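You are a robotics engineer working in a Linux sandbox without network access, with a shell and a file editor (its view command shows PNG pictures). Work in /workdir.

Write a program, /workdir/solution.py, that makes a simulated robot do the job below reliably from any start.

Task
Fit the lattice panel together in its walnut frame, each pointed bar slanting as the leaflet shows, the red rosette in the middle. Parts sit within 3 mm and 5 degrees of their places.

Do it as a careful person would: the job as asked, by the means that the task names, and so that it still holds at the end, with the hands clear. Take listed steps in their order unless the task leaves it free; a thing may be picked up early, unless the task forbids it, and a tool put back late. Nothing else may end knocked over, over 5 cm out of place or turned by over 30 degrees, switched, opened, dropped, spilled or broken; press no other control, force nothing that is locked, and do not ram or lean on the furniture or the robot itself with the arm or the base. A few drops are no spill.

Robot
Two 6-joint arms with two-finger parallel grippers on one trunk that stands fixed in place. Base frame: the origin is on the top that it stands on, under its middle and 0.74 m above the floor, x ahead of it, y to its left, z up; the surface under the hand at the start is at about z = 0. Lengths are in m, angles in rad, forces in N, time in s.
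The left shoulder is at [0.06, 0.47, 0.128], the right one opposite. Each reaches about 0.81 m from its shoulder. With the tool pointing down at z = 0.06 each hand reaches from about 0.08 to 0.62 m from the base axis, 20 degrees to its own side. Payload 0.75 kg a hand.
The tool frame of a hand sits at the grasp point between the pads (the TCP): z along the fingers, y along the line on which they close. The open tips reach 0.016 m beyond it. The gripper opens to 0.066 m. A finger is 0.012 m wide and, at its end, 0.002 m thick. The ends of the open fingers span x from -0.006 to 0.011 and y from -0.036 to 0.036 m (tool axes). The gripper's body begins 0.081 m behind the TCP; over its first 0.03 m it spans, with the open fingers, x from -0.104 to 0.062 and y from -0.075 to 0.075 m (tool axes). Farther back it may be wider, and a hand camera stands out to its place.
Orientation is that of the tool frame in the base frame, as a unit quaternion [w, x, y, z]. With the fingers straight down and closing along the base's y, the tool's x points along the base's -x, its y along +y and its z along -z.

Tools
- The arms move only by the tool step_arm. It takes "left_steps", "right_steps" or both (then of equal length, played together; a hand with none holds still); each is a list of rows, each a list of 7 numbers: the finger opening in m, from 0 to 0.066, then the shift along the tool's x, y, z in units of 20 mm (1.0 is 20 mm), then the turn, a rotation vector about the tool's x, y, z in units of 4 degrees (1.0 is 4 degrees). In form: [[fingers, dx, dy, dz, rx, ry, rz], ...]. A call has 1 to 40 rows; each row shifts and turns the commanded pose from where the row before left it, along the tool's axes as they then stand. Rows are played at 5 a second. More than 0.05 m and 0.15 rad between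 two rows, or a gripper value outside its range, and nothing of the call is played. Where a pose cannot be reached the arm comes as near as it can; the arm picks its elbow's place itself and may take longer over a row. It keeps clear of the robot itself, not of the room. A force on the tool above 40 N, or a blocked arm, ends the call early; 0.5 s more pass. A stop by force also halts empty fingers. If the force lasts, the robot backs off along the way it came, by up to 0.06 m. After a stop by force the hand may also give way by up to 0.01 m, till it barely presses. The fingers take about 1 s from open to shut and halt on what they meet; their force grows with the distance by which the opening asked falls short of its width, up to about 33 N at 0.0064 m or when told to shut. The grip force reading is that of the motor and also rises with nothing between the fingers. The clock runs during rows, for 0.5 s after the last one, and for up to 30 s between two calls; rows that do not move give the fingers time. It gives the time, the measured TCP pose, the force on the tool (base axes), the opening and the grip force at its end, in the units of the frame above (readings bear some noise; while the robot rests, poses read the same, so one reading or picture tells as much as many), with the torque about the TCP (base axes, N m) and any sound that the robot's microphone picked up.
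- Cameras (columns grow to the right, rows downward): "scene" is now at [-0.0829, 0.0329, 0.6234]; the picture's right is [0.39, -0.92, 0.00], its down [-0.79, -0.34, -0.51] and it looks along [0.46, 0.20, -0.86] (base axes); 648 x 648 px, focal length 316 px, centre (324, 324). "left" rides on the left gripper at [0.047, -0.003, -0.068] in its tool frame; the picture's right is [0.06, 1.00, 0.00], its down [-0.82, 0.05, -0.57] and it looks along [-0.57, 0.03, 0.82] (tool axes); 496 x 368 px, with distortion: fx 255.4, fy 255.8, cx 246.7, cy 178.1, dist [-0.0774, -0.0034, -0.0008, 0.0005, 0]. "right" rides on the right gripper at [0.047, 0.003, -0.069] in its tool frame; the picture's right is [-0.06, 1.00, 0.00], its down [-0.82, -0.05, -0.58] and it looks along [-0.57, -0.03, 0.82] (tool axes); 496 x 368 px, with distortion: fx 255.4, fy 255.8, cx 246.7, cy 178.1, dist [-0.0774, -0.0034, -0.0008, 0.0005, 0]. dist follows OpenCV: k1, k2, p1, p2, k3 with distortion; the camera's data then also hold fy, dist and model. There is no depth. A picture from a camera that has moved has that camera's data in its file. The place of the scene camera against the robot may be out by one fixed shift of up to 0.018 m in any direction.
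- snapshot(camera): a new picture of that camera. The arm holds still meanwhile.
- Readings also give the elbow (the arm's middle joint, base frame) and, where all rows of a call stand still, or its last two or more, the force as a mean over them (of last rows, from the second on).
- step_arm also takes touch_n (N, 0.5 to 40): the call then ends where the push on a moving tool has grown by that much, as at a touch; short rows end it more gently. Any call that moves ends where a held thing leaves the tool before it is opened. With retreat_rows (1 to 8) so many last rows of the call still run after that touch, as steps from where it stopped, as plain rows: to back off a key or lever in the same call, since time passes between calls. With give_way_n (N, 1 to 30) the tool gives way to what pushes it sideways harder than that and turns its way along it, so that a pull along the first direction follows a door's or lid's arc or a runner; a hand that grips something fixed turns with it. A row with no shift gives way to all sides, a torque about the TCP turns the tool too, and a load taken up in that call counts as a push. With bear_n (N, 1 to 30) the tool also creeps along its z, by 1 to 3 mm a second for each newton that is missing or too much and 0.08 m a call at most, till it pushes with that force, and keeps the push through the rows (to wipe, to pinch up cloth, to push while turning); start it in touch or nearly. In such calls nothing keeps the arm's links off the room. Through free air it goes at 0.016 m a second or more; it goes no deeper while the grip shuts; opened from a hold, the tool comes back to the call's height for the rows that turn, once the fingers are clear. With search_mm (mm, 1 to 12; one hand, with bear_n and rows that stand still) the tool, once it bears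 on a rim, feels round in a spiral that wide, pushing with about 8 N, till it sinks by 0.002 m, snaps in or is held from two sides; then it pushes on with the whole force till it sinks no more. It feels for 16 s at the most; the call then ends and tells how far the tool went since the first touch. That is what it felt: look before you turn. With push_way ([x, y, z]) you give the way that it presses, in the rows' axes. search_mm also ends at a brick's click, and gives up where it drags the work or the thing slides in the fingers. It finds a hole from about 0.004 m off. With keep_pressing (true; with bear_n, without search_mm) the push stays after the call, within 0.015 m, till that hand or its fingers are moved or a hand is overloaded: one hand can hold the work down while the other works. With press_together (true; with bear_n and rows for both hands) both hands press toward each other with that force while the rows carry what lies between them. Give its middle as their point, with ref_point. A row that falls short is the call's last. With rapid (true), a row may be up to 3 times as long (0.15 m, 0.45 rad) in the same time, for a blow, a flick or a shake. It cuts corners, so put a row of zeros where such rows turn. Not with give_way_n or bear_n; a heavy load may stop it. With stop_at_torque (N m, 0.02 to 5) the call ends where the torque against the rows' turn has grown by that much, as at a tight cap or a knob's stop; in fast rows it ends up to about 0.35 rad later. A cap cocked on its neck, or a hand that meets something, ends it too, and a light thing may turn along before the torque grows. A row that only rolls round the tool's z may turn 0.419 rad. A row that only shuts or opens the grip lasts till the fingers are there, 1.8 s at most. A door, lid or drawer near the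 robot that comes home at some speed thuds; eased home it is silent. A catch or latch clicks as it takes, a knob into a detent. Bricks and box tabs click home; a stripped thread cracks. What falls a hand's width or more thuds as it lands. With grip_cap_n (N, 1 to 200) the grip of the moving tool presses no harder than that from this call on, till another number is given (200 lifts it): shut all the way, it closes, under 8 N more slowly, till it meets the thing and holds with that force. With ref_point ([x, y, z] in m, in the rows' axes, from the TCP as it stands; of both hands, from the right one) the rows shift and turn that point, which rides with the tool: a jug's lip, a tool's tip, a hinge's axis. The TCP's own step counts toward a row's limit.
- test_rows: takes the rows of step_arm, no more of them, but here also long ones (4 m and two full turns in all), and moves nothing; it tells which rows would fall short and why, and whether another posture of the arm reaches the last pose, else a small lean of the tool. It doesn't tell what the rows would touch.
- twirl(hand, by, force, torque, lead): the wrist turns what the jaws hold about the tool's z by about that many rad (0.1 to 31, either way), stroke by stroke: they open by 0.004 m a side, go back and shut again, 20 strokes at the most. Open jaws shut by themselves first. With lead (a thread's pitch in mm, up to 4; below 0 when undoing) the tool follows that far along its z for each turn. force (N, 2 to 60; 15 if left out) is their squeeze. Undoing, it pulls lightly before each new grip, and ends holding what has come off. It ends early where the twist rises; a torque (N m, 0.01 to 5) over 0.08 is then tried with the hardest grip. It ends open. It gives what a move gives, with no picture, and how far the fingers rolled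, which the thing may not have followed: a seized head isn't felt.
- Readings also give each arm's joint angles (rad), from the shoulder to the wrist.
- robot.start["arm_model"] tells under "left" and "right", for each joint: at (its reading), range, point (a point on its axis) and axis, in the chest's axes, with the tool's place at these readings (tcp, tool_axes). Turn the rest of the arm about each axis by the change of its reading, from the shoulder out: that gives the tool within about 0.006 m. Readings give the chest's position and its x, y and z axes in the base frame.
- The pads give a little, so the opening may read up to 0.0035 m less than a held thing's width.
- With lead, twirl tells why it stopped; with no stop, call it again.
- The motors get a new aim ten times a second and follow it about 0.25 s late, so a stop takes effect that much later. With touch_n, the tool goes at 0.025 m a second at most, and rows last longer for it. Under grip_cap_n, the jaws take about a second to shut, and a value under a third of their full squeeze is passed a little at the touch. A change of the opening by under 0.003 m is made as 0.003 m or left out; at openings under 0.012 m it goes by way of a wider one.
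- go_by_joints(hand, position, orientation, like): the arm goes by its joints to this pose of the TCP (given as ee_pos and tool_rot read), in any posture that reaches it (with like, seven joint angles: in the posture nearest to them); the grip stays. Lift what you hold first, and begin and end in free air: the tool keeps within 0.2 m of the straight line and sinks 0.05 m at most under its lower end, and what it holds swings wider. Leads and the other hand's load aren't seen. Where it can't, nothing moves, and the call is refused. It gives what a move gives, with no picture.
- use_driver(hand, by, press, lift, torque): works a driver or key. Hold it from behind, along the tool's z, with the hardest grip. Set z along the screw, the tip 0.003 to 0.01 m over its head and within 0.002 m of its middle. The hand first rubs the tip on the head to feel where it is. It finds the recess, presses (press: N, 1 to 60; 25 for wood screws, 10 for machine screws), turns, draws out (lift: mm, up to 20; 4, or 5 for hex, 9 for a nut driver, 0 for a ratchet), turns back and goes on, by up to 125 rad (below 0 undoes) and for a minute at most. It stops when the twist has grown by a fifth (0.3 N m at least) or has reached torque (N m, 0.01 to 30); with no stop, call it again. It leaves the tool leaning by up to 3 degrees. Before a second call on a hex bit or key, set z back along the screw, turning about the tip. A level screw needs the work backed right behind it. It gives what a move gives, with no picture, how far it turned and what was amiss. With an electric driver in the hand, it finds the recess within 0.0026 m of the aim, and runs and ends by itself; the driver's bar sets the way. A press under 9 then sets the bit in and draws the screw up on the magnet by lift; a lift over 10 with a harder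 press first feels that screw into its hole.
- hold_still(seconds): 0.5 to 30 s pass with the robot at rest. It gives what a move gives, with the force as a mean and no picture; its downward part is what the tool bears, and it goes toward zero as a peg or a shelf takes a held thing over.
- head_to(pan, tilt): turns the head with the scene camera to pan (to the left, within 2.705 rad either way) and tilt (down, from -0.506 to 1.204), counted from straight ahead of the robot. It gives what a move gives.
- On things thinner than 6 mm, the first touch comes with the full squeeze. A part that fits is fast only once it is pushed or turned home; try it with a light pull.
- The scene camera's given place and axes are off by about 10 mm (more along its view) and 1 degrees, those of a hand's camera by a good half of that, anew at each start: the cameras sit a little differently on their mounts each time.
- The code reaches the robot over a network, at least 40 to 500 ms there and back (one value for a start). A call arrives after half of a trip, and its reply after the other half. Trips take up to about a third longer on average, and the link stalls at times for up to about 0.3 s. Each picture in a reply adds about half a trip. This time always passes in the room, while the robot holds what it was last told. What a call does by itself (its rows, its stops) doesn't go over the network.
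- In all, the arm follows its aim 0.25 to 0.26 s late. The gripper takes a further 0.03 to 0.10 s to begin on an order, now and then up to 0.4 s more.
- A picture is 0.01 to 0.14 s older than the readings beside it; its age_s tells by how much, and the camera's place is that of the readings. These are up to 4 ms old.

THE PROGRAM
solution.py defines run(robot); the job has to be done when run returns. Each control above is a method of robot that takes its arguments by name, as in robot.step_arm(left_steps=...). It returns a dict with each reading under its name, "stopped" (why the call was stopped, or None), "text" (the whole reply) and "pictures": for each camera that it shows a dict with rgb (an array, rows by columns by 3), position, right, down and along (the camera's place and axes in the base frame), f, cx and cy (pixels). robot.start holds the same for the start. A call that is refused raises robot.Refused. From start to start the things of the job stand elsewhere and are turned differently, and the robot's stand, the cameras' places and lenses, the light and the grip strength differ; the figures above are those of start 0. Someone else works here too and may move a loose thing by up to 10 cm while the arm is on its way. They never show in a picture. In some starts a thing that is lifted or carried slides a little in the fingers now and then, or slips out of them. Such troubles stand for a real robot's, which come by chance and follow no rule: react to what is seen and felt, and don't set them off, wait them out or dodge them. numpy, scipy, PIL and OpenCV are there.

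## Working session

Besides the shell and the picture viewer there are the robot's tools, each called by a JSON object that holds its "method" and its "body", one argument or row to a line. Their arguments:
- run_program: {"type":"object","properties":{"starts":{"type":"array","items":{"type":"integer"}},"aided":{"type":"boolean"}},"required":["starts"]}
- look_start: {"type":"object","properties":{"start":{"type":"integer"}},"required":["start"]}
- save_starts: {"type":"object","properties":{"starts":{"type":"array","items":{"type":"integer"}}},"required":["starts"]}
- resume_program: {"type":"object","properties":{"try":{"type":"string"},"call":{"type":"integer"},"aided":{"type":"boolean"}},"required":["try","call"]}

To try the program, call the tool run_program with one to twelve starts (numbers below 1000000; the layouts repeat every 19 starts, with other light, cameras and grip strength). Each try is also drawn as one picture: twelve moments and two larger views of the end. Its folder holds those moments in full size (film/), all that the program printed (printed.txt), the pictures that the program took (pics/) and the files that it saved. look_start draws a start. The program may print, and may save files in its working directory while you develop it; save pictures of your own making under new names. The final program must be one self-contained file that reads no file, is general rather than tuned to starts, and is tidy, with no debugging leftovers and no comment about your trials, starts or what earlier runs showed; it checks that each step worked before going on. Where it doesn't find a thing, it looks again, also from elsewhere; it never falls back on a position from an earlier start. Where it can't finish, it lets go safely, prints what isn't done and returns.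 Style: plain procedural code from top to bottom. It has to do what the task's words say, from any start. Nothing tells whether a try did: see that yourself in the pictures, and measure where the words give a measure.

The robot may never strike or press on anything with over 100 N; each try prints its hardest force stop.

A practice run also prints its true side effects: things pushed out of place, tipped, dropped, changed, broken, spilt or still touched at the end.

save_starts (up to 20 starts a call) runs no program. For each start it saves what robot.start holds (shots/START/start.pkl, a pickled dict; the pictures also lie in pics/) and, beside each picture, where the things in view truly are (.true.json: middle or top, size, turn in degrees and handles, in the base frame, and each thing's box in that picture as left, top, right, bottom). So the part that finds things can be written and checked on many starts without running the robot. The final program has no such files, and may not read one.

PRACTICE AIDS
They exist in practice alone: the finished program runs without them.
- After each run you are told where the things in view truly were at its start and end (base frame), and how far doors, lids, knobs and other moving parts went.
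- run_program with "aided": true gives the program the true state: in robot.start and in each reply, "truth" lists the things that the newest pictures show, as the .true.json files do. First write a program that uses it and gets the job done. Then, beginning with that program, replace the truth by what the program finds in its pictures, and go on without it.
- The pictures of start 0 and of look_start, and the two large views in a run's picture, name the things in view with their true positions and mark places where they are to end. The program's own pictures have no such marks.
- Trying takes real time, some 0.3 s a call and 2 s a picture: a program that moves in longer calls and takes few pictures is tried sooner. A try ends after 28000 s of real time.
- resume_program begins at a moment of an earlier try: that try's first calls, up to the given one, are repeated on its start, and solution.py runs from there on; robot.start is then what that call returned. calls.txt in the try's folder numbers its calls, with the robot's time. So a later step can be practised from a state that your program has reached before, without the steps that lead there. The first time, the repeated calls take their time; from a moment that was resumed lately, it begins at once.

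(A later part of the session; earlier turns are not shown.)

```bash
cd /workdir; ls; ls src runs; wc -l src/*; cat src/a_vision.py
```

```text
cal.pkl
dbg.py
e1.py
e2.py
e3.py
e4.py
e5.py
e6.py
e7.py
explib.py
fits.pkl
kin.py
mont.py
old
pics
runs
shots
solution.py
src
start0
t1.out
t1.py
t10.py
t11.py
t12.out
t12.py
t13.py
t14.py
t15.py
t16.py
t2.py
t3.py
t4.py
t5.py
t6.py
t7.py
t8.py
t9.py
v
runs:
002_start3
003_start3
004_start22
004_start3
005_start0
005_start11
005_start12
006_start0
006_start16
006_start3
007_start16
007_start3
008_start16
008_start3
008_start8
009_start3
010_start16
010_start3
011_start16
011_start3
012_start17
012_start18

src:
a_vision.py
b_find.py
c_arm.py
d_survey.py
e_plan.py
vis0.py
x_debug.py
  329 src/a_vision.py
  115 src/b_find.py
  257 src/c_arm.py
  177 src/d_survey.py
  111 src/e_plan.py
  309 src/vis0.py
   58 src/x_debug.py
 1356 total
import cv2
import numpy as np
from scipy.optimize import least_squares, linear_sum_assignment
from scipy.spatial.transform import Rotation

MAT, FELT, WALNUT, MAPLE, OAK, RED, BLACK, WHITE = range(8)
# per material: mean and spread of ln(R/G), ln(B/G) and ln(brightness / the mat's brightness)
COLOURS = np.array([
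    [-0.14, -0.125, -0.15, 0.045, 0.045, 0.40],
    [-0.13, 0.19, -0.55, 0.06, 0.08, 0.35],
    [0.25, -0.15, -0.55, 0.075, 0.07, 0.55],
    [0.04, -0.17, 0.30, 0.05, 0.065, 0.30],
    [0.18, -0.46, -0.05, 0.07, 0.11, 0.42],
    [0.85, -0.25, -0.45, 0.28, 0.16, 0.50],
    [-0.02, -0.02, -1.30, 0.05, 0.06, 0.45],
    [-0.02, 0.00, 0.25, 0.04, 0.045, 0.35]])


def turn(v):
    return cv2.Rodrigues(np.array(v, float))[0]


def turn_of(R):
    return Rotation.from_matrix(R).as_rotvec()


def squared(axes):
    return Rotation.from_matrix(np.array(axes).T).as_matrix()


def placed(p, R=None):
    T = np.eye(4)
    T[:3, 3] = p
    if R is not None:
        T[:3, :3] = R
    return T


def flat(x, y, z, yaw):
    return placed([x, y, z], turn([0, 0, yaw]))


def yaw_of(T):
    return np.arctan2(T[1, 0], T[0, 0])


def wrapped(angle, period=2 * np.pi):
    return (angle + period / 2) % period - period / 2


def inv(T):
    return placed(-T[:3, :3].T @ T[:3, 3], T[:3, :3].T)


def apply(T, P):
    return np.asarray(P, float) @ T[:3, :3].T + T[:3, 3]


def twist(d):
    return placed(d[:3], turn(d[3:]))


def twist_of(T):
    return np.r_[T[:3, 3], turn_of(T[:3, :3])]


def prism(outline, z0, z1, material):
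    """A convex upright prism as planes (normal, offset); the outline runs anticlockwise."""
    a = np.array(outline, float)
    d = np.roll(a, -1, 0) - a
    n = np.c_[d[:, 1], -d[:, 0]] / np.linalg.norm(d, axis=1)[:, None]
    planes = np.c_[n, np.zeros(len(a)), (n * a).sum(1)]
    return np.vstack([planes, [0, 0, 1, z1], [0, 0, -1, -z0]]), material


def box(x0, x1, y0, y1, z0, z1, material):
    return prism([(x0, y0), (x1, y0), (x1, y1), (x0, y1)], z0, z1, material)


def rim(outline, z, closed=True):
    pts = [(x, y, z) for x, y in outline]
    return list(zip(pts, pts[1:] + pts[:1] if closed else pts[1:]))


def posts(outline, z0, z1):
    return [((x, y, z0), (x, y, z1)) for x, y in outline]


def shape(solids, edges, spacing=0.002):
    """A model to track: its solids and points spread along its edges."""
    points, tangents, ids = [], [], []
    for k, (a, b) in enumerate(edges):
        a, b = np.array(a, float), np.array(b, float)
        length = np.linalg.norm(b - a)
        n = max(2, round(length / spacing)) if length > 0.003 else 1
        points.append(a + (b - a) * ((np.arange(n) + 0.5) / n)[:, None])
        tangents.append(np.tile((b - a) / n, (n, 1)))
        ids += [k] * n
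    return dict(solids=solids, points=np.vstack(points), tangents=np.vstack(tangents), ids=np.array(ids), edges=edges)


def frame_shape(OUT=0.1077, IN=0.09215, POCKET=0.0971, SLOT=0.0045, PITCH=0.032, TOP=0.022, FLOOR=0.0063):
    solids, edges = [box(-IN, IN, -IN, IN, 0, FLOOR, FELT)], []
    line = [(IN, -IN)]
    for c in (-PITCH, PITCH):
        line += [(IN, c - SLOT), (POCKET, c - SLOT), (POCKET, c + SLOT), (IN, c + SLOT)]
    line.append((IN, IN))
    for k in range(4):
        Q = turn([0, 0, k * np.pi / 2])
        side = [box(POCKET, OUT, -OUT, OUT, 0, TOP, WALNUT), box(IN, POCKET, -IN, IN, 0, FLOOR, FELT)]
        for a, b in ((-POCKET, -PITCH - SLOT), (-PITCH + SLOT, PITCH - SLOT), (PITCH + SLOT, POCKET)):
            side.append(box(IN, POCKET, a, b, 0, TOP, WALNUT))
        solids += [(np.c_[p[:, :3] @ Q.T, p[:, 3]], m) for p, m in side]
        outer = [(OUT, -OUT), (OUT, OUT)]
        lines = rim(line, TOP, False) + rim(line, FLOOR, False) + posts(line[1:-1], FLOOR, TOP)
        lines += rim(outer, TOP, False) + posts(outer[:1], 0, TOP)
        edges += [(Q @ a, Q @ b) for a, b in lines]
    return shape(solids, edges)


def strip_shape(notch_up, L=0.0965, W=0.004, H=0.009, PITCH=0.032, NOTCH=0.0048):
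    s = 1 if notch_up else -1
    solids = [box(-L, L, -W, W, *sorted((0, -s * H)), MAPLE)]
    profile = [(-L, -s * H), (-L, s * H)]
    for a, b in ((-L, -PITCH - NOTCH), (-PITCH + NOTCH, PITCH - NOTCH), (PITCH + NOTCH, L)):
        solids.append(box(a, b, -W, W, *sorted((0, s * H)), MAPLE))
    for c in (-PITCH, PITCH):
        profile += [(c - NOTCH, s * H), (c - NOTCH, 0), (c + NOTCH, 0), (c + NOTCH, s * H)]
    profile += [(L, s * H), (L, -s * H)]
    edges = [((x, -W, z), (x, W, z)) for x, z in profile if abs(x) == L]
    for y in (-W, W):
        pts = [(x, y, z) for x, z in profile]
        edges += list(zip(pts, pts[1:] + pts[:1]))
    return shape(solids, edges)


def bar_shape(L=0.039, W=0.004, H=0.009, TIP=0.0043):
    outline = [(-L, 0), (TIP - L, -W), (L - TIP, -W), (L, 0), (L - TIP, W), (TIP - L, W)]
    return shape([prism(outline, -H, H, OAK)], rim(outline, H) + rim(outline, -H) + posts(outline, -H, H), 0.0015)


def rosette_shape(R=0.0275, H=0.013):
    ring = [(R * np.cos(a), R * np.sin(a)) for a in np.arange(48) * np.pi / 24]
    return shape([prism(ring, -H, H, RED)], rim(ring, H) + rim(ring, -H))


def colour_features(rgb):
    ln = np.log(rgb + 8)
    return np.stack([ln[..., 0] - ln[..., 1], ln[..., 2] - ln[..., 1], np.log(rgb.mean(-1) + 8)], -1)


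def mat_colour(features):
    """The colour features of the green mat in a picture, or None if it shows too little of it."""
    F = features[::2, ::2].reshape(-1, 3)
    F = F[(F[:, 0] < -0.03) & (F[:, 1] < 0.0) & (F[:, 0] + F[:, 1] < -0.14) & (F[:, 2] > 4.0)]
    if len(F) < 1500:
        return None
    return np.r_[np.median(F[:, :2], 0), np.percentile(F[:, 2], 70)]


def camera_pose(pic):
    return placed(pic['position'], squared([pic['right'], pic['down'], pic['along']]))


def make_view(pic, mat=None):
    """A picture freed of distortion, with the likelihood of each material at each pixel."""
    rgb = pic['rgb'].astype(np.float32)
    f, cx, cy = pic['f'], pic['cx'] - 0.5, pic['cy'] - 0.5
    valid = np.ones(rgb.shape[:2], np.uint8)
    if 'dist' in pic:
        K = np.array([[f, 0, cx], [0, pic['fy'], cy], [0, 0, 1]])
        cx, cy, size = cx + 35, cy + 25, (rgb.shape[1] + 70, rgb.shape[0] + 50)
        maps = cv2.initUndistortRectifyMap(K, np.array(pic['dist'], float), None,
                                           np.array([[f, 0, cx], [0, f, cy], [0, 0, 1]]), size, cv2.CV_32FC1)
        rgb = np.clip(cv2.remap(rgb, *maps, cv2.INTER_CUBIC), 0, 255)
        valid = cv2.erode(cv2.remap(valid, *maps, cv2.INTER_NEAREST), np.ones((5, 5), np.uint8))
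    features = colour_features(cv2.GaussianBlur(rgb, (0, 0), 0.9))
    seen = mat_colour(features)
    mat = seen if seen is not None else mat if mat is not None else np.r_[COLOURS[MAT, :2], 5.0]
    F = (features - (mat - [*COLOURS[MAT, :2], 0])).astype(np.float32)
    grain = (2.0 / np.exp(features[..., 2]))[..., None] ** 2 * np.float32([1, 1, 0])
    score = []
    for c in COLOURS.astype(np.float32):
        var = c[3:] ** 2 + grain
        score.append(-3.5 * np.log1p(((F - c[:3]) ** 2 / var).sum(-1) / 4) - 0.5 * np.log(var[..., 0] * var[..., 1] * var[..., 2]))
    score = np.exp(np.stack(score, -1))
    likely = score / score.sum(-1, keepdims=True) * valid[..., None]
    return dict(rgb=rgb, likely=likely.astype(np.float32), valid=valid, f=f, c=np.array([cx, cy]), mat=mat, T=camera_pose(pic))


def pixels(view, P):
    X = apply(inv(view['T']), P)
    return X[..., :2] / np.maximum(X[..., 2:], 1e-3) * view['f'] + view['c']


def rays(view, uv):
    d = np.concatenate([(uv - view['c']) / view['f'], np.ones(uv.shape[:-1] + (1,))], -1) @ view['T'][:3, :3].T
    return d / np.linalg.norm(d, axis=-1, keepdims=True)


def on_plane(view, uv, z):
    d = rays(view, np.asarray(uv, float))
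    return view['T'][:3, 3] + d * ((z - view['T'][2, 3]) / np.minimum(d[..., 2], -1e-3))[..., None]


def sample(image, uv):
    uv = uv.astype(np.float32)
    flat_uv = uv.reshape(-1, uv.shape[-2], 2)
    parts = [cv2.remap(np.ascontiguousarray(image[..., k:k + 4]), flat_uv, None, cv2.INTER_LINEAR) for k in range(0, image.shape[2], 4)]
    return np.concatenate([p.reshape(uv.shape[:-1] + (-1,)) for p in parts], -1)


def cast(bodies, origin, dirs):
    """Distance, material and surface normal of what each ray meets first; the mat if nothing else."""
    dist = np.full(len(dirs), 9.0)
    material = np.full(len(dirs), MAT)
    normal = np.tile([0, 0, 1.0], (len(dirs), 1))
    for body in bodies:
        R = body['T'][:3, :3]
        o, d = (origin - body['T'][:3, 3]) @ R, dirs @ R
        radius = np.linalg.norm(body['shape']['points'], axis=1).max() + 0.003
        near = np.flatnonzero(o @ o - (d @ o) ** 2 < radius ** 2)
        d = d[near].T
        for planes, m in body['shape']['solids']:
            slope = planes[:, :3] @ d
            t = (planes[:, 3] - planes[:, :3] @ o)[:, None] / np.where(slope == 0, 1e-12, slope)
            entering = np.where(slope < 0, t, -9)
            t0 = entering.max(0, initial=-9)
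            hit = (t0 > 0) & (t0 < np.where(slope < 0, 9, t).min(0, initial=9)) & (t0 < dist[near] - 1e-6)
            k = near[hit]
            dist[k], material[k] = t0[hit], m
            normal[k] = planes[entering[:, hit].argmax(0), :3] @ R.T
    return dist, material, normal


def visible_edges(view, bodies):
    """The models' edge points that the view should show, with the materials on their two sides."""
    tracked = [k for k, b in enumerate(bodies) if 'sigma' in b]
    owner = np.concatenate([np.full(len(bodies[k]['shape']['points']), k) for k in tracked])
    local = np.vstack([bodies[k]['shape']['points'] for k in tracked])
    ids = np.concatenate([bodies[k]['shape']['ids'] for k in tracked])
    P = np.vstack([apply(bodies[k]['T'], bodies[k]['shape']['points']) for k in tracked])
    step = np.vstack([bodies[k]['shape']['tangents'] @ bodies[k]['T'][:3, :3].T for k in tracked])
    uv = pixels(view, P)
    along = pixels(view, P + step) - uv
    span = np.linalg.norm(along, axis=1)
    h, w = view['valid'].shape
    origin = view['T'][:3, 3]
    ok = (uv > 3).all(1) & (uv < [w - 4, h - 4]).all(1) & ((P - origin) @ view['T'][:3, 2] > 0.02) & (span > 0.3)
    k = np.flatnonzero(ok)
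    k = k[cast(bodies, origin, rays(view, uv[k]))[0] > np.linalg.norm(P[k] - origin, axis=1) - 4e-4]
    n = np.c_[-along[k, 1], along[k, 0]] / span[k, None]
    probes = uv[k, None] + n[:, None] * np.array([-3, -0.4, 0.4, 3])[:, None]
    _, material, normal = cast(bodies, origin, rays(view, probes).reshape(-1, 3))
    material, up = material.reshape(-1, 4), normal[:, 2].reshape(-1, 4) > 0.7
    plain = (material[:, 0] == material[:, 1]) & (material[:, 2] == material[:, 3])
    sharp = (up[:, 0] == up[:, 1]) & (up[:, 2] == up[:, 3])
    good = plain & ((material[:, 1] != material[:, 2]) | (sharp & (up[:, 1] != up[:, 2])))
    weight = np.minimum(span[k] / 4, 1) * np.where(sharp, 1, 0.15)
    k = k[good]
    return dict(owner=owner[k], local=local[k], uv=uv[k], n=n[good], a=material[good, 1], b=material[good, 2],
                rising=np.where(up[good, 2], 1, -1), weight=weight[good], ids=ids[k], index=k)


def find_edges(view, e, reach):
    """For each expected edge point, the offset in pixels to the real edge, whether there is one, and whether a finger hides it."""
    s = np.arange(-reach - 4, reach + 4.1, 0.5)
    uv = e['uv'][:, None] + e['n'][:, None] * s[:, None]
    side = np.c_[e['n'][:, 1], -e['n'][:, 0]][:, None]
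    rgb = (sample(view['rgb'], uv - side) + sample(view['rgb'], uv) + sample(view['rgb'], uv + side)) / 3
    likely = sample(view['likely'], uv)
    rows = np.arange(len(uv))
    pa, pb = likely[rows, :, e['a']], likely[rows, :, e['b']]
    match = np.sqrt((pa[:, :-16] + pa[:, 3:-13]) * (pb[:, 16:] + pb[:, 13:-3])) / 2
    change = (rgb[:, 10:-6] - rgb[:, 6:-10]) / np.sqrt(rgb[:, 8:-8].mean(-1, keepdims=True) + 20)
    same = e['a'] == e['b']
    strength = np.where(same[:, None], change.sum(-1) * e['rising'][:, None] / 1.7, np.linalg.norm(change, axis=-1))
    score = match * np.minimum(strength, 1 + 0.2 * strength) * (1 - 0.35 * (s[8:-8] / reach) ** 2)
    best = score.argmax(1)
    found = (match[rows, best] > 0.4) & (strength[rows, best] > np.where(same, 1.2, 0.9)) & (best > 0) & (best < score.shape[1] - 1)
    window = rgb[rows[:, None], best[:, None] + np.arange(2, 15)]
    towards = window[:, -3:].mean(1) - window[:, :3].mean(1)
    slope = np.maximum((np.diff(window, axis=1) * towards[:, None]).sum(-1), 0) ** 2 + 1e-9
    offset = s[8:-8][best] + (slope * np.arange(-2.75, 2.8, 0.5)).sum(1) / slope.sum(1)
    middle = likely[:, len(s) // 2 - 5:len(s) // 2 + 6]
    hidden = (middle[..., BLACK] + 1 - middle.sum(-1)).max(1) > 0.5
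    return offset, found, hidden


def fit(view, bodies, reaches=(12, 6, 3, 2)):
    """Moves the bodies, each within its sigma, until their edges lie on the picture's. Those that ride also move with the first.
    Each gets its support: the share of its edges in sight that were met."""
    sigma = np.concatenate([b.get('sigma', np.zeros(6)) for b in bodies])
    rides = np.array([b.get('rides', False) for b in bodies])
    x, free = np.zeros(len(sigma)), sigma > 0
    for b in bodies:
        b.update(support=0.0, met=0.0)
    for reach in reaches:
        e = visible_edges(view, bodies)
        if len(e['uv']) < 5:
            return None
        offset, found, hidden = find_edges(view, e, reach)
        target = e['uv'] + e['n'] * offset[:, None]
        for tolerance in (reach, reach * 0.6, reach * 0.35, reach * 0.25):
            Ts = inv(view['T']) @ np.array([b['T'] for b in bodies])
            X = np.einsum('nij,nj->ni', Ts[e['owner'], :3, :3], e['local']) + Ts[e['owner'], :3, 3]
            error = ((target - X[:, :2] / X[:, 2:] * view['f'] - view['c']) * e['n']).sum(1)
            g = view['f'] / X[:, 2:] * np.c_[e['n'], -(e['n'] * X[:, :2]).sum(1) / X[:, 2]]
            J = np.zeros((len(X), len(sigma)))
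            for k, T in enumerate(Ts):
                moved = (e['owner'] == k) | (rides[e['owner']] & (k == 0))
                J[moved, 6 * k:6 * k + 6] = np.c_[g[moved] @ T[:3, :3], np.cross(X[moved] - T[:3, 3], g[moved]) @ T[:3, :3]]
            J = J[:, free] * sigma[free]
            weight = found * e['weight'] / (1 + (error / tolerance) ** 2) ** 2 / (0.35 + 0.1 * reach) ** 2
            H = J.T @ (J * weight[:, None]) + np.eye(free.sum())
            d = np.zeros(len(sigma))
            d[free] = np.linalg.solve(H, J.T @ (weight * error) - x[free] / sigma[free]) * sigma[free]
            x += d
            carry = bodies[0]['T'] @ twist(d[:6]) @ inv(bodies[0]['T'])
            for k, b in enumerate(bodies):
                b['T'] = (carry @ b['T'] if rides[k] else b['T']) @ twist(d[6 * k:6 * k + 6])
    e.update(error=error, found=found, good=found & (np.abs(error) < 1.1), hidden=hidden)
    cov = np.zeros((len(sigma), len(sigma)))
    cov[np.ix_(free, free)] = np.linalg.inv(H) * np.outer(sigma[free], sigma[free])
    for k, b in enumerate(bodies):
        weight = e['weight'] * (e['owner'] == k)
        met = weight[e['good']].sum()
        b.update(met=met, support=met / (weight[e['good'] | ~hidden].sum() + 1), cov=cov[6 * k:6 * k + 6, 6 * k:6 * k + 6])
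    return e
```

```bash
cd /workdir; cat src/b_find.py; cat src/c_arm.py
```

```text
# ---------------------------------------------------------------- finding things

SHAPES = dict(frame=frame_shape(), lower=strip_shape(True), upper=strip_shape(False), bar=bar_shape(), rosette=rosette_shape())
# per kind: materials, half length, half width and height
OUTLINES = dict(frame=([WALNUT], 0.1077, 0.1077, 0.022), strip=([MAPLE, WHITE], 0.0965, 0.004, 0.018),
                bar=([OAK], 0.037, 0.004, 0.018), rosette=([RED], 0.0275, 0.0275, 0.026))
SORT = dict(frame='frame', strip='strip', lower='strip', upper='strip', bar='bar', rosette='rosette')
LEAN = 0.364
TABLE = (np.array([0.33, 0.0]), np.array([0.36, 0.8]))


def table_grid(centre, half, cell):
    xs, ys = (c + np.arange(-h, h + cell / 2, cell) for c, h in zip(centre, np.broadcast_to(half, 2)))
    return np.stack(np.meshgrid(xs, ys, 0.0, indexing='ij'), -1)[:, :, 0]


def seen_at(view, P):
    """The likelihood of each material where the view shows these points; all zero outside the picture."""
    ahead = (P - view['T'][:3, 3]) @ view['T'][:3, 2] > 0.02
    return sample(view['likely'], np.where(ahead[..., None], pixels(view, P), -9))


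def outline_masks(kind, yaw, cell):
    """From above: the inside of a thing, a band along its sides and the spots beyond its ends."""
    _, length, width, _ = OUTLINES[kind]
    n = int(np.ceil((np.hypot(length, width) + 0.014) / cell))
    x, y = np.meshgrid(np.arange(-n, n + 1) * cell, np.arange(-n, n + 1) * cell, indexing='ij')
    u, v = np.abs(x * np.cos(yaw) + y * np.sin(yaw)), np.abs(y * np.cos(yaw) - x * np.sin(yaw))
    if kind == 'frame':
        off = np.abs(np.maximum(u, v) - 0.1) - 0.0077
    elif kind == 'rosette':
        off = np.hypot(u, v) - length
    else:
        off = np.maximum(u - length, v - width)
    band = (off > 0.005) & (off < 0.011)
    masks = [off < -0.001, band, band & (v < width) if width < length else band]
    return [m.astype(np.float32) / m.sum() for m in masks]


def find_things(view, kind, centre, half, cell, least=0.5):
    """Places (score, pose) where the view shows a thing of this kind standing on the table, the best first."""
    materials, length, width, height = OUTLINES[kind]
    grid = table_grid(centre, np.add(half, length), cell)
    levels = np.stack([seen_at(view, grid + [0, 0, height * k]) for k in (0.3 if kind == 'frame' else 0.15, 0.5, 0.85)])
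    hidden = 1 - levels.sum(-1) + levels[..., BLACK]
    solid = (levels[..., materials].sum(-1) + 0.45 * hidden).min(0)
    ground = (levels[..., MAT] + levels[..., FELT] + 0.45 * hidden).max(0)
    beside = solid if kind == 'frame' else (solid + 1 - ground) / 2
    yaws = np.radians(dict(frame=np.arange(-45, 45, 3), strip=np.arange(-90, 90, 2.5), bar=np.arange(-90, 90, 6), rosette=[0])[kind])
    scores = []
    for yaw in yaws:
        inside, band, ends = outline_masks(kind, yaw, cell)
        scores.append(cv2.filter2D(solid, -1, inside - 0.3 * ends, borderType=cv2.BORDER_CONSTANT) - 0.8 * cv2.filter2D(beside, -1, band))
    scores = np.array(scores)
    best, which = scores.max(0), scores.argmax(0)
    best[(np.abs(grid[..., :2] - centre) > half).any(-1)] = 0
    found = []
    while best.max() > least and len(found) < 12:
        at = np.unravel_index(best.argmax(), best.shape)
        T = flat(*grid[at][:2], 0 if kind == 'frame' else height / 2, yaws[which[at]])
        found.append((best[at], T))
        best[(np.abs(apply(inv(T), grid)[..., :2]) < [length + 0.012, width + 0.009]).all(-1)] = 0
    return found


def find_easels(views):
    """For each y of the table, the x from which on a leaflet or the wall stands on it, leaning back."""
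    grid = table_grid(*TABLE, 0.004)
    covered = np.zeros(grid.shape[:2], np.uint8)
    for view in views:
        levels = np.stack([seen_at(view, grid + [LEAN * z, 0, z]) for z in np.arange(0.002, 0.16, 0.013)])
        paper = levels[..., MAPLE] + levels[..., WHITE]
        here = (paper[0] > 0.5) & (paper.mean(0) > 0.3) & (levels[..., MAT].max(0) < 0.5) & (grid[..., 0] > 0.3)
        covered |= cv2.morphologyEx(here.astype(np.uint8), cv2.MORPH_OPEN, np.ones((1, 9), np.uint8))
    covered[-1] = 1
    foot = covered.argmax(0)
    foot = cv2.morphologyEx(foot.astype(np.uint8)[None], cv2.MORPH_OPEN, np.ones((1, 25), np.uint8))[0]
    free = (np.arange(len(grid))[:, None] < foot).astype(np.uint8)
    distance = (cv2.distanceTransform(free, cv2.DIST_L2, 5) - cv2.distanceTransform(1 - free, cv2.DIST_L2, 5)) * 0.004
    return dict(y=grid[0, :, 1], x=grid[foot, 0, 0], corner=grid[0, 0, :2], distance=distance)


def easel_distance(easels, P):
    cells = np.rint((np.stack([P[..., 0] - LEAN * P[..., 2], P[..., 1]], -1) - easels['corner']) / 0.004).astype(int)
    cells = np.clip(cells, 0, np.array(easels['distance'].shape) - 1)
    return np.maximum(easels['distance'][cells[..., 0], cells[..., 1]], P[..., 2] - 0.28)


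def read_slants(view, easels):
    """The leaflet's view from above: per cell, row by row, how clearly its bar rises (+) or falls (-) to the right."""
    ys, zs = np.arange(0.7, -0.5, -0.001), np.arange(0.2, -0.02, -0.001)
    foot = np.interp(ys, easels['y'], cv2.medianBlur(easels['x'].astype(np.float32)[None], 5)[0])
    uv = pixels(view, np.stack(np.broadcast_arrays(foot + LEAN * zs[:, None], ys, zs[:, None]), -1))
    likely = sample(view['likely'], uv)
    dark = (likely[..., [WALNUT, FELT, OAK, RED]].sum(-1) > 0.5).astype(np.uint8)
    panel = None
    for contour in cv2.findContours(dark, cv2.RETR_EXTERNAL, cv2.CHAIN_APPROX_NONE)[0]:
        (u, v), size, angle = rect = cv2.minAreaRect(contour)
        square = 60 < min(size) and max(size) < min(140, 1.25 * min(size)) and cv2.contourArea(contour) > 0.85 * size[0] * size[1]
        if square and abs(wrapped(angle, 90)) < 9 and likely[int(v), int(u), RED] > 0.5:
            panel = contour[:, 0]
    if panel is None:
        return None
    rim_px = uv[panel[:, 1], panel[:, 0]].astype(np.float32)
    corners = rim_px[[(panel @ d).argmax() for d in ([-1, -1], [1, -1], [1, 1], [-1, 1])]]
    centre = corners.mean(0)
    corners = centre + (corners - centre) * np.sqrt(cv2.contourArea(rim_px) / cv2.contourArea(corners))
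    to_picture = cv2.getPerspectiveTransform(np.float32([[-1, -1], [1, -1], [1, 1], [-1, 1]]) * np.float32(0.1077), np.float32(corners))
    steps = np.r_[-0.02:-0.007:6j, 0.007:0.02:6j]
    cells = np.array([(c, r) for r in (-0.064, 0, 0.064) for c in (-0.064, 0, 0.064)])
    lines = cells[:, None, None] + np.array([[1, -1], [1, 1]])[:, None] * steps[:, None]
    red = sample(view['rgb'], cv2.perspectiveTransform(lines.reshape(-1, len(steps), 2), to_picture))[..., 0].reshape(9, 2, -1).mean(-1)
    return np.log(red[:, 0] / red[:, 1]).reshape(3, 3)


# ---------------------------------------------------------------- the arms

JOINTS = [0, 1, 3, 4, 5, 6]
FRICTION = np.array([4, 9, 5.5, 3, 3, 4.5]) * 1e-3
OPEN = 0.066
TRAVEL = 0.08
DOWN = np.diag([1.0, -1.0, -1.0])
WAIST = 1.335
NOTHING = np.zeros((0, 3))
BODY = np.array([(x, y, z) for z in (-0.081, -0.111) for x, y in
                 ((-0.104, -0.03), (-0.104, 0.03), (-0.03, -0.075), (-0.03, 0.075), (0.035, -0.075), (0.035, 0), (0.035, 0.075))]
                + [(-0.104, 0, -0.15), (0, -0.075, -0.081), (0, 0.075, -0.081)]
                + [(x, y, -0.2) for x in (-0.035, 0.035) for y in (-0.035, 0.035)])
CAMERA = np.array([(x, y, z) for x, z in ((0.064, -0.056), (0.075, -0.078)) for y in (-0.022, 0.022)])
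FINGERS = np.array([(0, y, z) for y, z in ((-0.02, 0.012), (0.02, 0.012), (-0.045, -0.04), (0.045, -0.04))])


def make_arm(start, hand):
    model = start['arm_model'][hand]
    chest = placed(start['chest position'], squared(start['chest axes']))
    axes = np.array(model['axis'])[JOINTS] @ chest[:3, :3].T
    home = chest @ placed(model['tcp'], squared(model['tool_axes']))
    at = np.array(model['at'])[JOINTS]
    return dict(hand=hand, at=at, read=at, home=home, aim=home, limits=np.array(model['range'])[JOINTS],
                axes=axes / np.linalg.norm(axes, axis=1)[:, None], points=apply(chest, np.array(model['point'])[JOINTS]),
                mount=inv(home) @ camera_pose(start['pictures'][hand]), errors=np.zeros(12), sag=np.zeros(6), way=np.zeros(6),
                opening=OPEN, width=start[hand + '_gripper_width'], load=NOTHING, parked=False)


def forward(arm, q, jacobian=False):
    R, t = np.eye(3), np.zeros(3)
    axes, points = np.zeros((6, 3)), np.zeros((6, 3))
    for j in range(6):
        axes[j], points[j] = R @ arm['axes'][j], R @ arm['points'][j] + t
        S = turn(axes[j] * (q[j] - arm['at'][j]))
        R, t = S @ R, S @ (t - points[j]) + points[j]
    T = placed(t, R) @ arm['home']
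    return (T, np.c_[np.cross(axes, T[:3, 3] - points), axes].T) if jacobian else T


def gap(A, B):
    """The shift and the turn from pose A to pose B, in base axes."""
    return np.r_[B[:3, 3] - A[:3, 3], turn_of(B[:3, :3] @ A[:3, :3].T)]


def solve(arm, T, q):
    q = np.array(q, float)
    for _ in range(15):
        now, J = forward(arm, q, True)
        error = gap(now, T)
        if np.abs(error).max() < 2e-5:
            return q
        step = np.linalg.solve(J.T @ J + 1e-6 * np.eye(6), J.T @ error)
        q += step * min(1, 0.5 / np.abs(step).max())
    return None


def wrist_reach(arm, T):
    return np.linalg.norm(apply(T, [0, 0, -0.2]) - arm['points'][1])


def posture(arm, T):
    """The joint angles, elbow up, that put the tool at T with some room to spare; None if there are none."""
    if not 0.15 < wrist_reach(arm, T) < 0.592:
        return None
    out = apply(T, [0, 0, -0.2]) - arm['points'][1]
    side, bearing = np.sign(arm['axes'][0, 2]), np.arctan2(out[1], out[0])
    spread, rise = np.arccos(np.linalg.norm(out) / 0.607), np.arctan2(out[2], np.hypot(*out[:2]))
    q = np.array([side * bearing, 1.37 - rise - spread, 0.2 + 2 * spread, 0, np.pi / 2 + rise - spread, 0])
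    now, J = forward(arm, q, True)
    q[5] = np.sign(J[5, 5]) * wrapped(yaw_of(T) - yaw_of(now))
    q = solve(arm, T, q)
    if q is None:
        return None
    q[5] = wrapped(q[5] - arm['errors'][5]) + arm['errors'][5]
    room = np.minimum(q - arm['errors'][:6] - arm['limits'][:, 0], arm['limits'][:, 1] - q + arm['errors'][:6])
    return q if room.min() > 0.09 and q[4] > 0.2 and abs(q[0] - arm['errors'][0]) < WAIST + 0.01 else None


def joints(arm):
    return arm['read'] + arm['errors'][:6]


def tool(arm):
    return forward(arm, joints(arm))


def true_camera(arm, read, errors):
    return forward(arm, read + errors[:6]) @ arm['mount'] @ twist(errors[6:])


def take_reading(job, reply):
    for hand, arm in job['arms'].items():
        q = np.array(reply[hand + '_joint angles'])[JOINTS]
        T, J = forward(arm, q, True)
        arm['read'] = q + np.linalg.pinv(J[:3]) @ (reply[hand + '_ee_pos'] - T[:3, 3])
        arm['width'] = reply[hand + '_gripper_width']


def look(job, arm):
    picture = job['robot'].snapshot(camera=arm['hand'])['pictures'][arm['hand']]
    view = make_view(picture, arm.get('mat'))
    read = solve(arm, view['T'] @ inv(arm['mount']), arm['read'])
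    arm.update(mat=view['mat'], read=arm['read'] if read is None else read)
    view['T'] = true_camera(arm, arm['read'], arm['errors'])
    return view


def follow(job, arm, path, opening=None, touching=False):
    """Takes the arm through these joint angles, a row each, aiming past the joints' friction. False if it was stopped."""
    arm['opening'] = arm['opening'] if opening is None else opening
    arm['parked'] = False
    first = last = joints(arm)
    rows = []
    for q in path:
        moves = np.abs(q - last) > 0.0012
        arm['way'], last = np.where(moves, np.sign(q - last), arm['way']), np.where(moves, q, last)
        asked = q - arm['errors'][:6] - arm['sag'] + arm['way'] * FRICTION
        aim = forward(arm, asked)
        step = twist_of(inv(arm['aim']) @ aim)
        n = int(max(np.linalg.norm(step[:3]) / 0.048, np.linalg.norm(step[3:]) / 0.145)) + 1
        for k in range(n):
            shift = turn(-step[3:] * k / n) @ step[:3] / n
            rows.append([float(v) for v in (arm['opening'], *shift / 0.02, *step[3:] / n / np.radians(4))])
        arm['aim'] = aim
    for k in range(0, len(rows), 40):
        reply = job['robot'].step_arm(**{arm['hand'] + '_steps': rows[k:k + 40]})
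        take_reading(job, reply)
        if reply['stopped'] or 'out of reach' in reply['text']:
            arm.update(aim=forward(arm, arm['read']), way=np.zeros(6))
            return False
    if not touching:
        lag = arm['read'] - asked
        trust = np.clip(np.abs(joints(arm) - first) / 0.01, 0, 0.8)
        arm['sag'] = np.clip(arm['sag'] + trust * (lag + arm['way'] * FRICTION - arm['sag']), lag - FRICTION, lag + FRICTION)
    return True


def between(A, B, t):
    d = gap(A, B) * t
    return placed(A[:3, 3] + d[:3], turn(d[3:]) @ A[:3, :3])


def glide(job, arm, poses, opening=None, touching=False, pace=0.02):
    """Takes the tool in straight lines through these poses, by pace a row at the most."""
    path, A = [joints(arm)], tool(arm)
    for B in poses:
        d = gap(A, B)
        n = int(max(np.linalg.norm(d[:3]), 0.15 * np.linalg.norm(d[3:])) / pace) + 1
        for k in range(1, n + 1):
            path.append(solve(arm, between(A, B, k / n), path[-1]))
            if path[-1] is None:
                return False
        A = B
    return follow(job, arm, path[1:], opening, touching)


def settle(job, arm, T, within=0.001, tries=4):
    """Corrects the tool's pose until the readings put it at T."""
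    for _ in range(tries):
        error = gap(tool(arm), T)
        if max(np.linalg.norm(error[:3]), 0.1 * np.linalg.norm(error[3:])) < within:
            return True
        if not glide(job, arm, [T]):
            return False
    return np.linalg.norm(gap(tool(arm), T)[:3]) < 0.004


def grip(job, arm, opening, rows=1):
    """Moves the fingers alone."""
    arm['opening'] = opening
    take_reading(job, job['robot'].step_arm(**{arm['hand'] + '_steps': [[opening, 0, 0, 0, 0, 0, 0]] * rows}))


def raised(T, height):
    return placed([0, 0, height]) @ T


def carried(Ts, points):
    return np.einsum('...ij,nj->...ni', Ts[..., :3, :3], points) + Ts[..., None, :3, 3]


def clearance(job, Ts, load):
    """How far a hand at each of these poses, with what it holds, stays from the leaflets, the trunk and the arms' bases."""
    P = carried(Ts, np.vstack([BODY, FINGERS, CAMERA, load]))
    room = np.minimum(easel_distance(job['easels'], P), np.hypot(P[..., 0], P[..., 1]) - np.where(P[..., 2] < 0.03, 0.05, 0.035))
    radius = np.repeat([0.088, 0.088, 0.06, 0.07], [len(BODY), len(FINGERS), len(CAMERA), len(load)])
    for arm in job['arms'].values():
        off = np.linalg.norm(P[..., :2] - arm['points'][1, :2], axis=-1)
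        room = np.minimum(room, np.maximum(off - radius, P[..., 2] - 0.22))
    return room.min(-1)


def strain(job, arm, Ts):
    """How awkward each of these working poses and the way down to it are: 0 if easy, infinite if out of reach."""
    above = Ts.copy()
    above[..., 2, 3] = np.maximum(above[..., 2, 3], TRAVEL)
    both = np.stack([Ts, above])
    out = carried(both, [[0, 0, -0.2]])[..., 0, :] - arm['points'][1]
    reach, bearing = np.linalg.norm(out, axis=-1), np.arctan2(out[0, ..., 1], out[0, ..., 0])
    waist = np.abs(bearing - np.sign(arm['axes'][0, 2]) * arm['errors'][0])
    roll = np.abs(wrapped(np.arctan2(Ts[..., 1, 0], Ts[..., 0, 0]) - bearing - np.pi))
    room = clearance(job, both, NOTHING).min(0)
    low = carried(Ts, np.vstack([BODY, CAMERA]))[..., 2].min(-1)
    margins = np.stack([(0.59 - reach.max(0)) / 0.04, (reach.min(0) - 0.155) / 0.03, (WAIST - waist) / 0.05, (2.7 - roll) / 0.3,
                        (room - 0.008) / 0.03, (low - 0.022) / 0.025])
    return np.where(margins.min(0) > 0, 6 * (np.maximum(1 - margins, 0) ** 2).sum(0), np.inf)


def spread_out(arm, stops):
    path = []
    for a, b in zip(stops, stops[1:]):
        speed = forward(arm, (a + b) / 2, True)[1] @ (b - a)
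        n = int(max(np.linalg.norm(speed[:3]) / 0.035, np.linalg.norm(speed[3:]) / 0.125)) + 1
        path += [a + (b - a) * k / n for k in range(1, n + 1)]
    return path


def travel(job, arm, T, opening=None):
    """Takes the tool to T above the things on the table, by the shortest way round that stays clear."""
    for other in job['arms'].values():
        if other is not arm and not other['parked'] and not park(job, other):
            return False
    return swing(job, arm, T, opening)


def swing(job, arm, T, opening=None):
    now = tool(arm)
    if now[2, 3] < TRAVEL - 0.015 and not glide(job, arm, [raised(now, TRAVEL - now[2, 3])]):
        return False
    a, b, goal = joints(arm), posture(arm, raised(T, max(0, TRAVEL - T[2, 3]))), posture(arm, T)
    if b is None or goal is None:
        return False
    ways = [[a, b], [a, np.r_[a[:5], b[5]], b], [a, np.r_[b[:5], a[5]], b]]
    for radius in (0.44, 0.36, 0.28):
        tucked = posture(arm, placed(np.r_[arm['points'][1, :2] + [radius, 0], max(now[2, 3], TRAVEL + 0.01)], turn([0, 0, np.pi]) @ DOWN))
        via = [[np.r_[waist, tucked[1:5], roll] for roll in (a[5], b[5])] for waist in (a[0], b[0])]
        ways += [[a, via[0][0], via[1][1], b], [a, via[0][0], via[0][1], via[1][1], b], [a, via[0][0], via[1][0], via[1][1], b]]
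    best = None
    for stops in ways:
        path = spread_out(arm, stops + [goal])
        poses = np.array([forward(arm, q) for q in path])
        room = np.minimum(clearance(job, poses, arm['load']), poses[:, 2, 3] - min(TRAVEL, T[2, 3]) + 0.035)
        cost = len(path) + 3000 * np.maximum(0.02 - room, 0).max() + 300 * np.maximum(0.02 - room, 0).sum()
        if best is None or cost < best[0]:
            best = cost, path
        if room.min() > 0.02 and stops is ways[0]:
            break
    return follow(job, arm, best[1], opening)


def park(job, arm):
    T = placed(np.r_[arm['points'][1, :2] + [0.27, 0], 0.27], turn([0, 0, np.pi]) @ DOWN)
    arm['parked'] = swing(job, arm, T) or swing(job, arm, T)
    return arm['parked']
```

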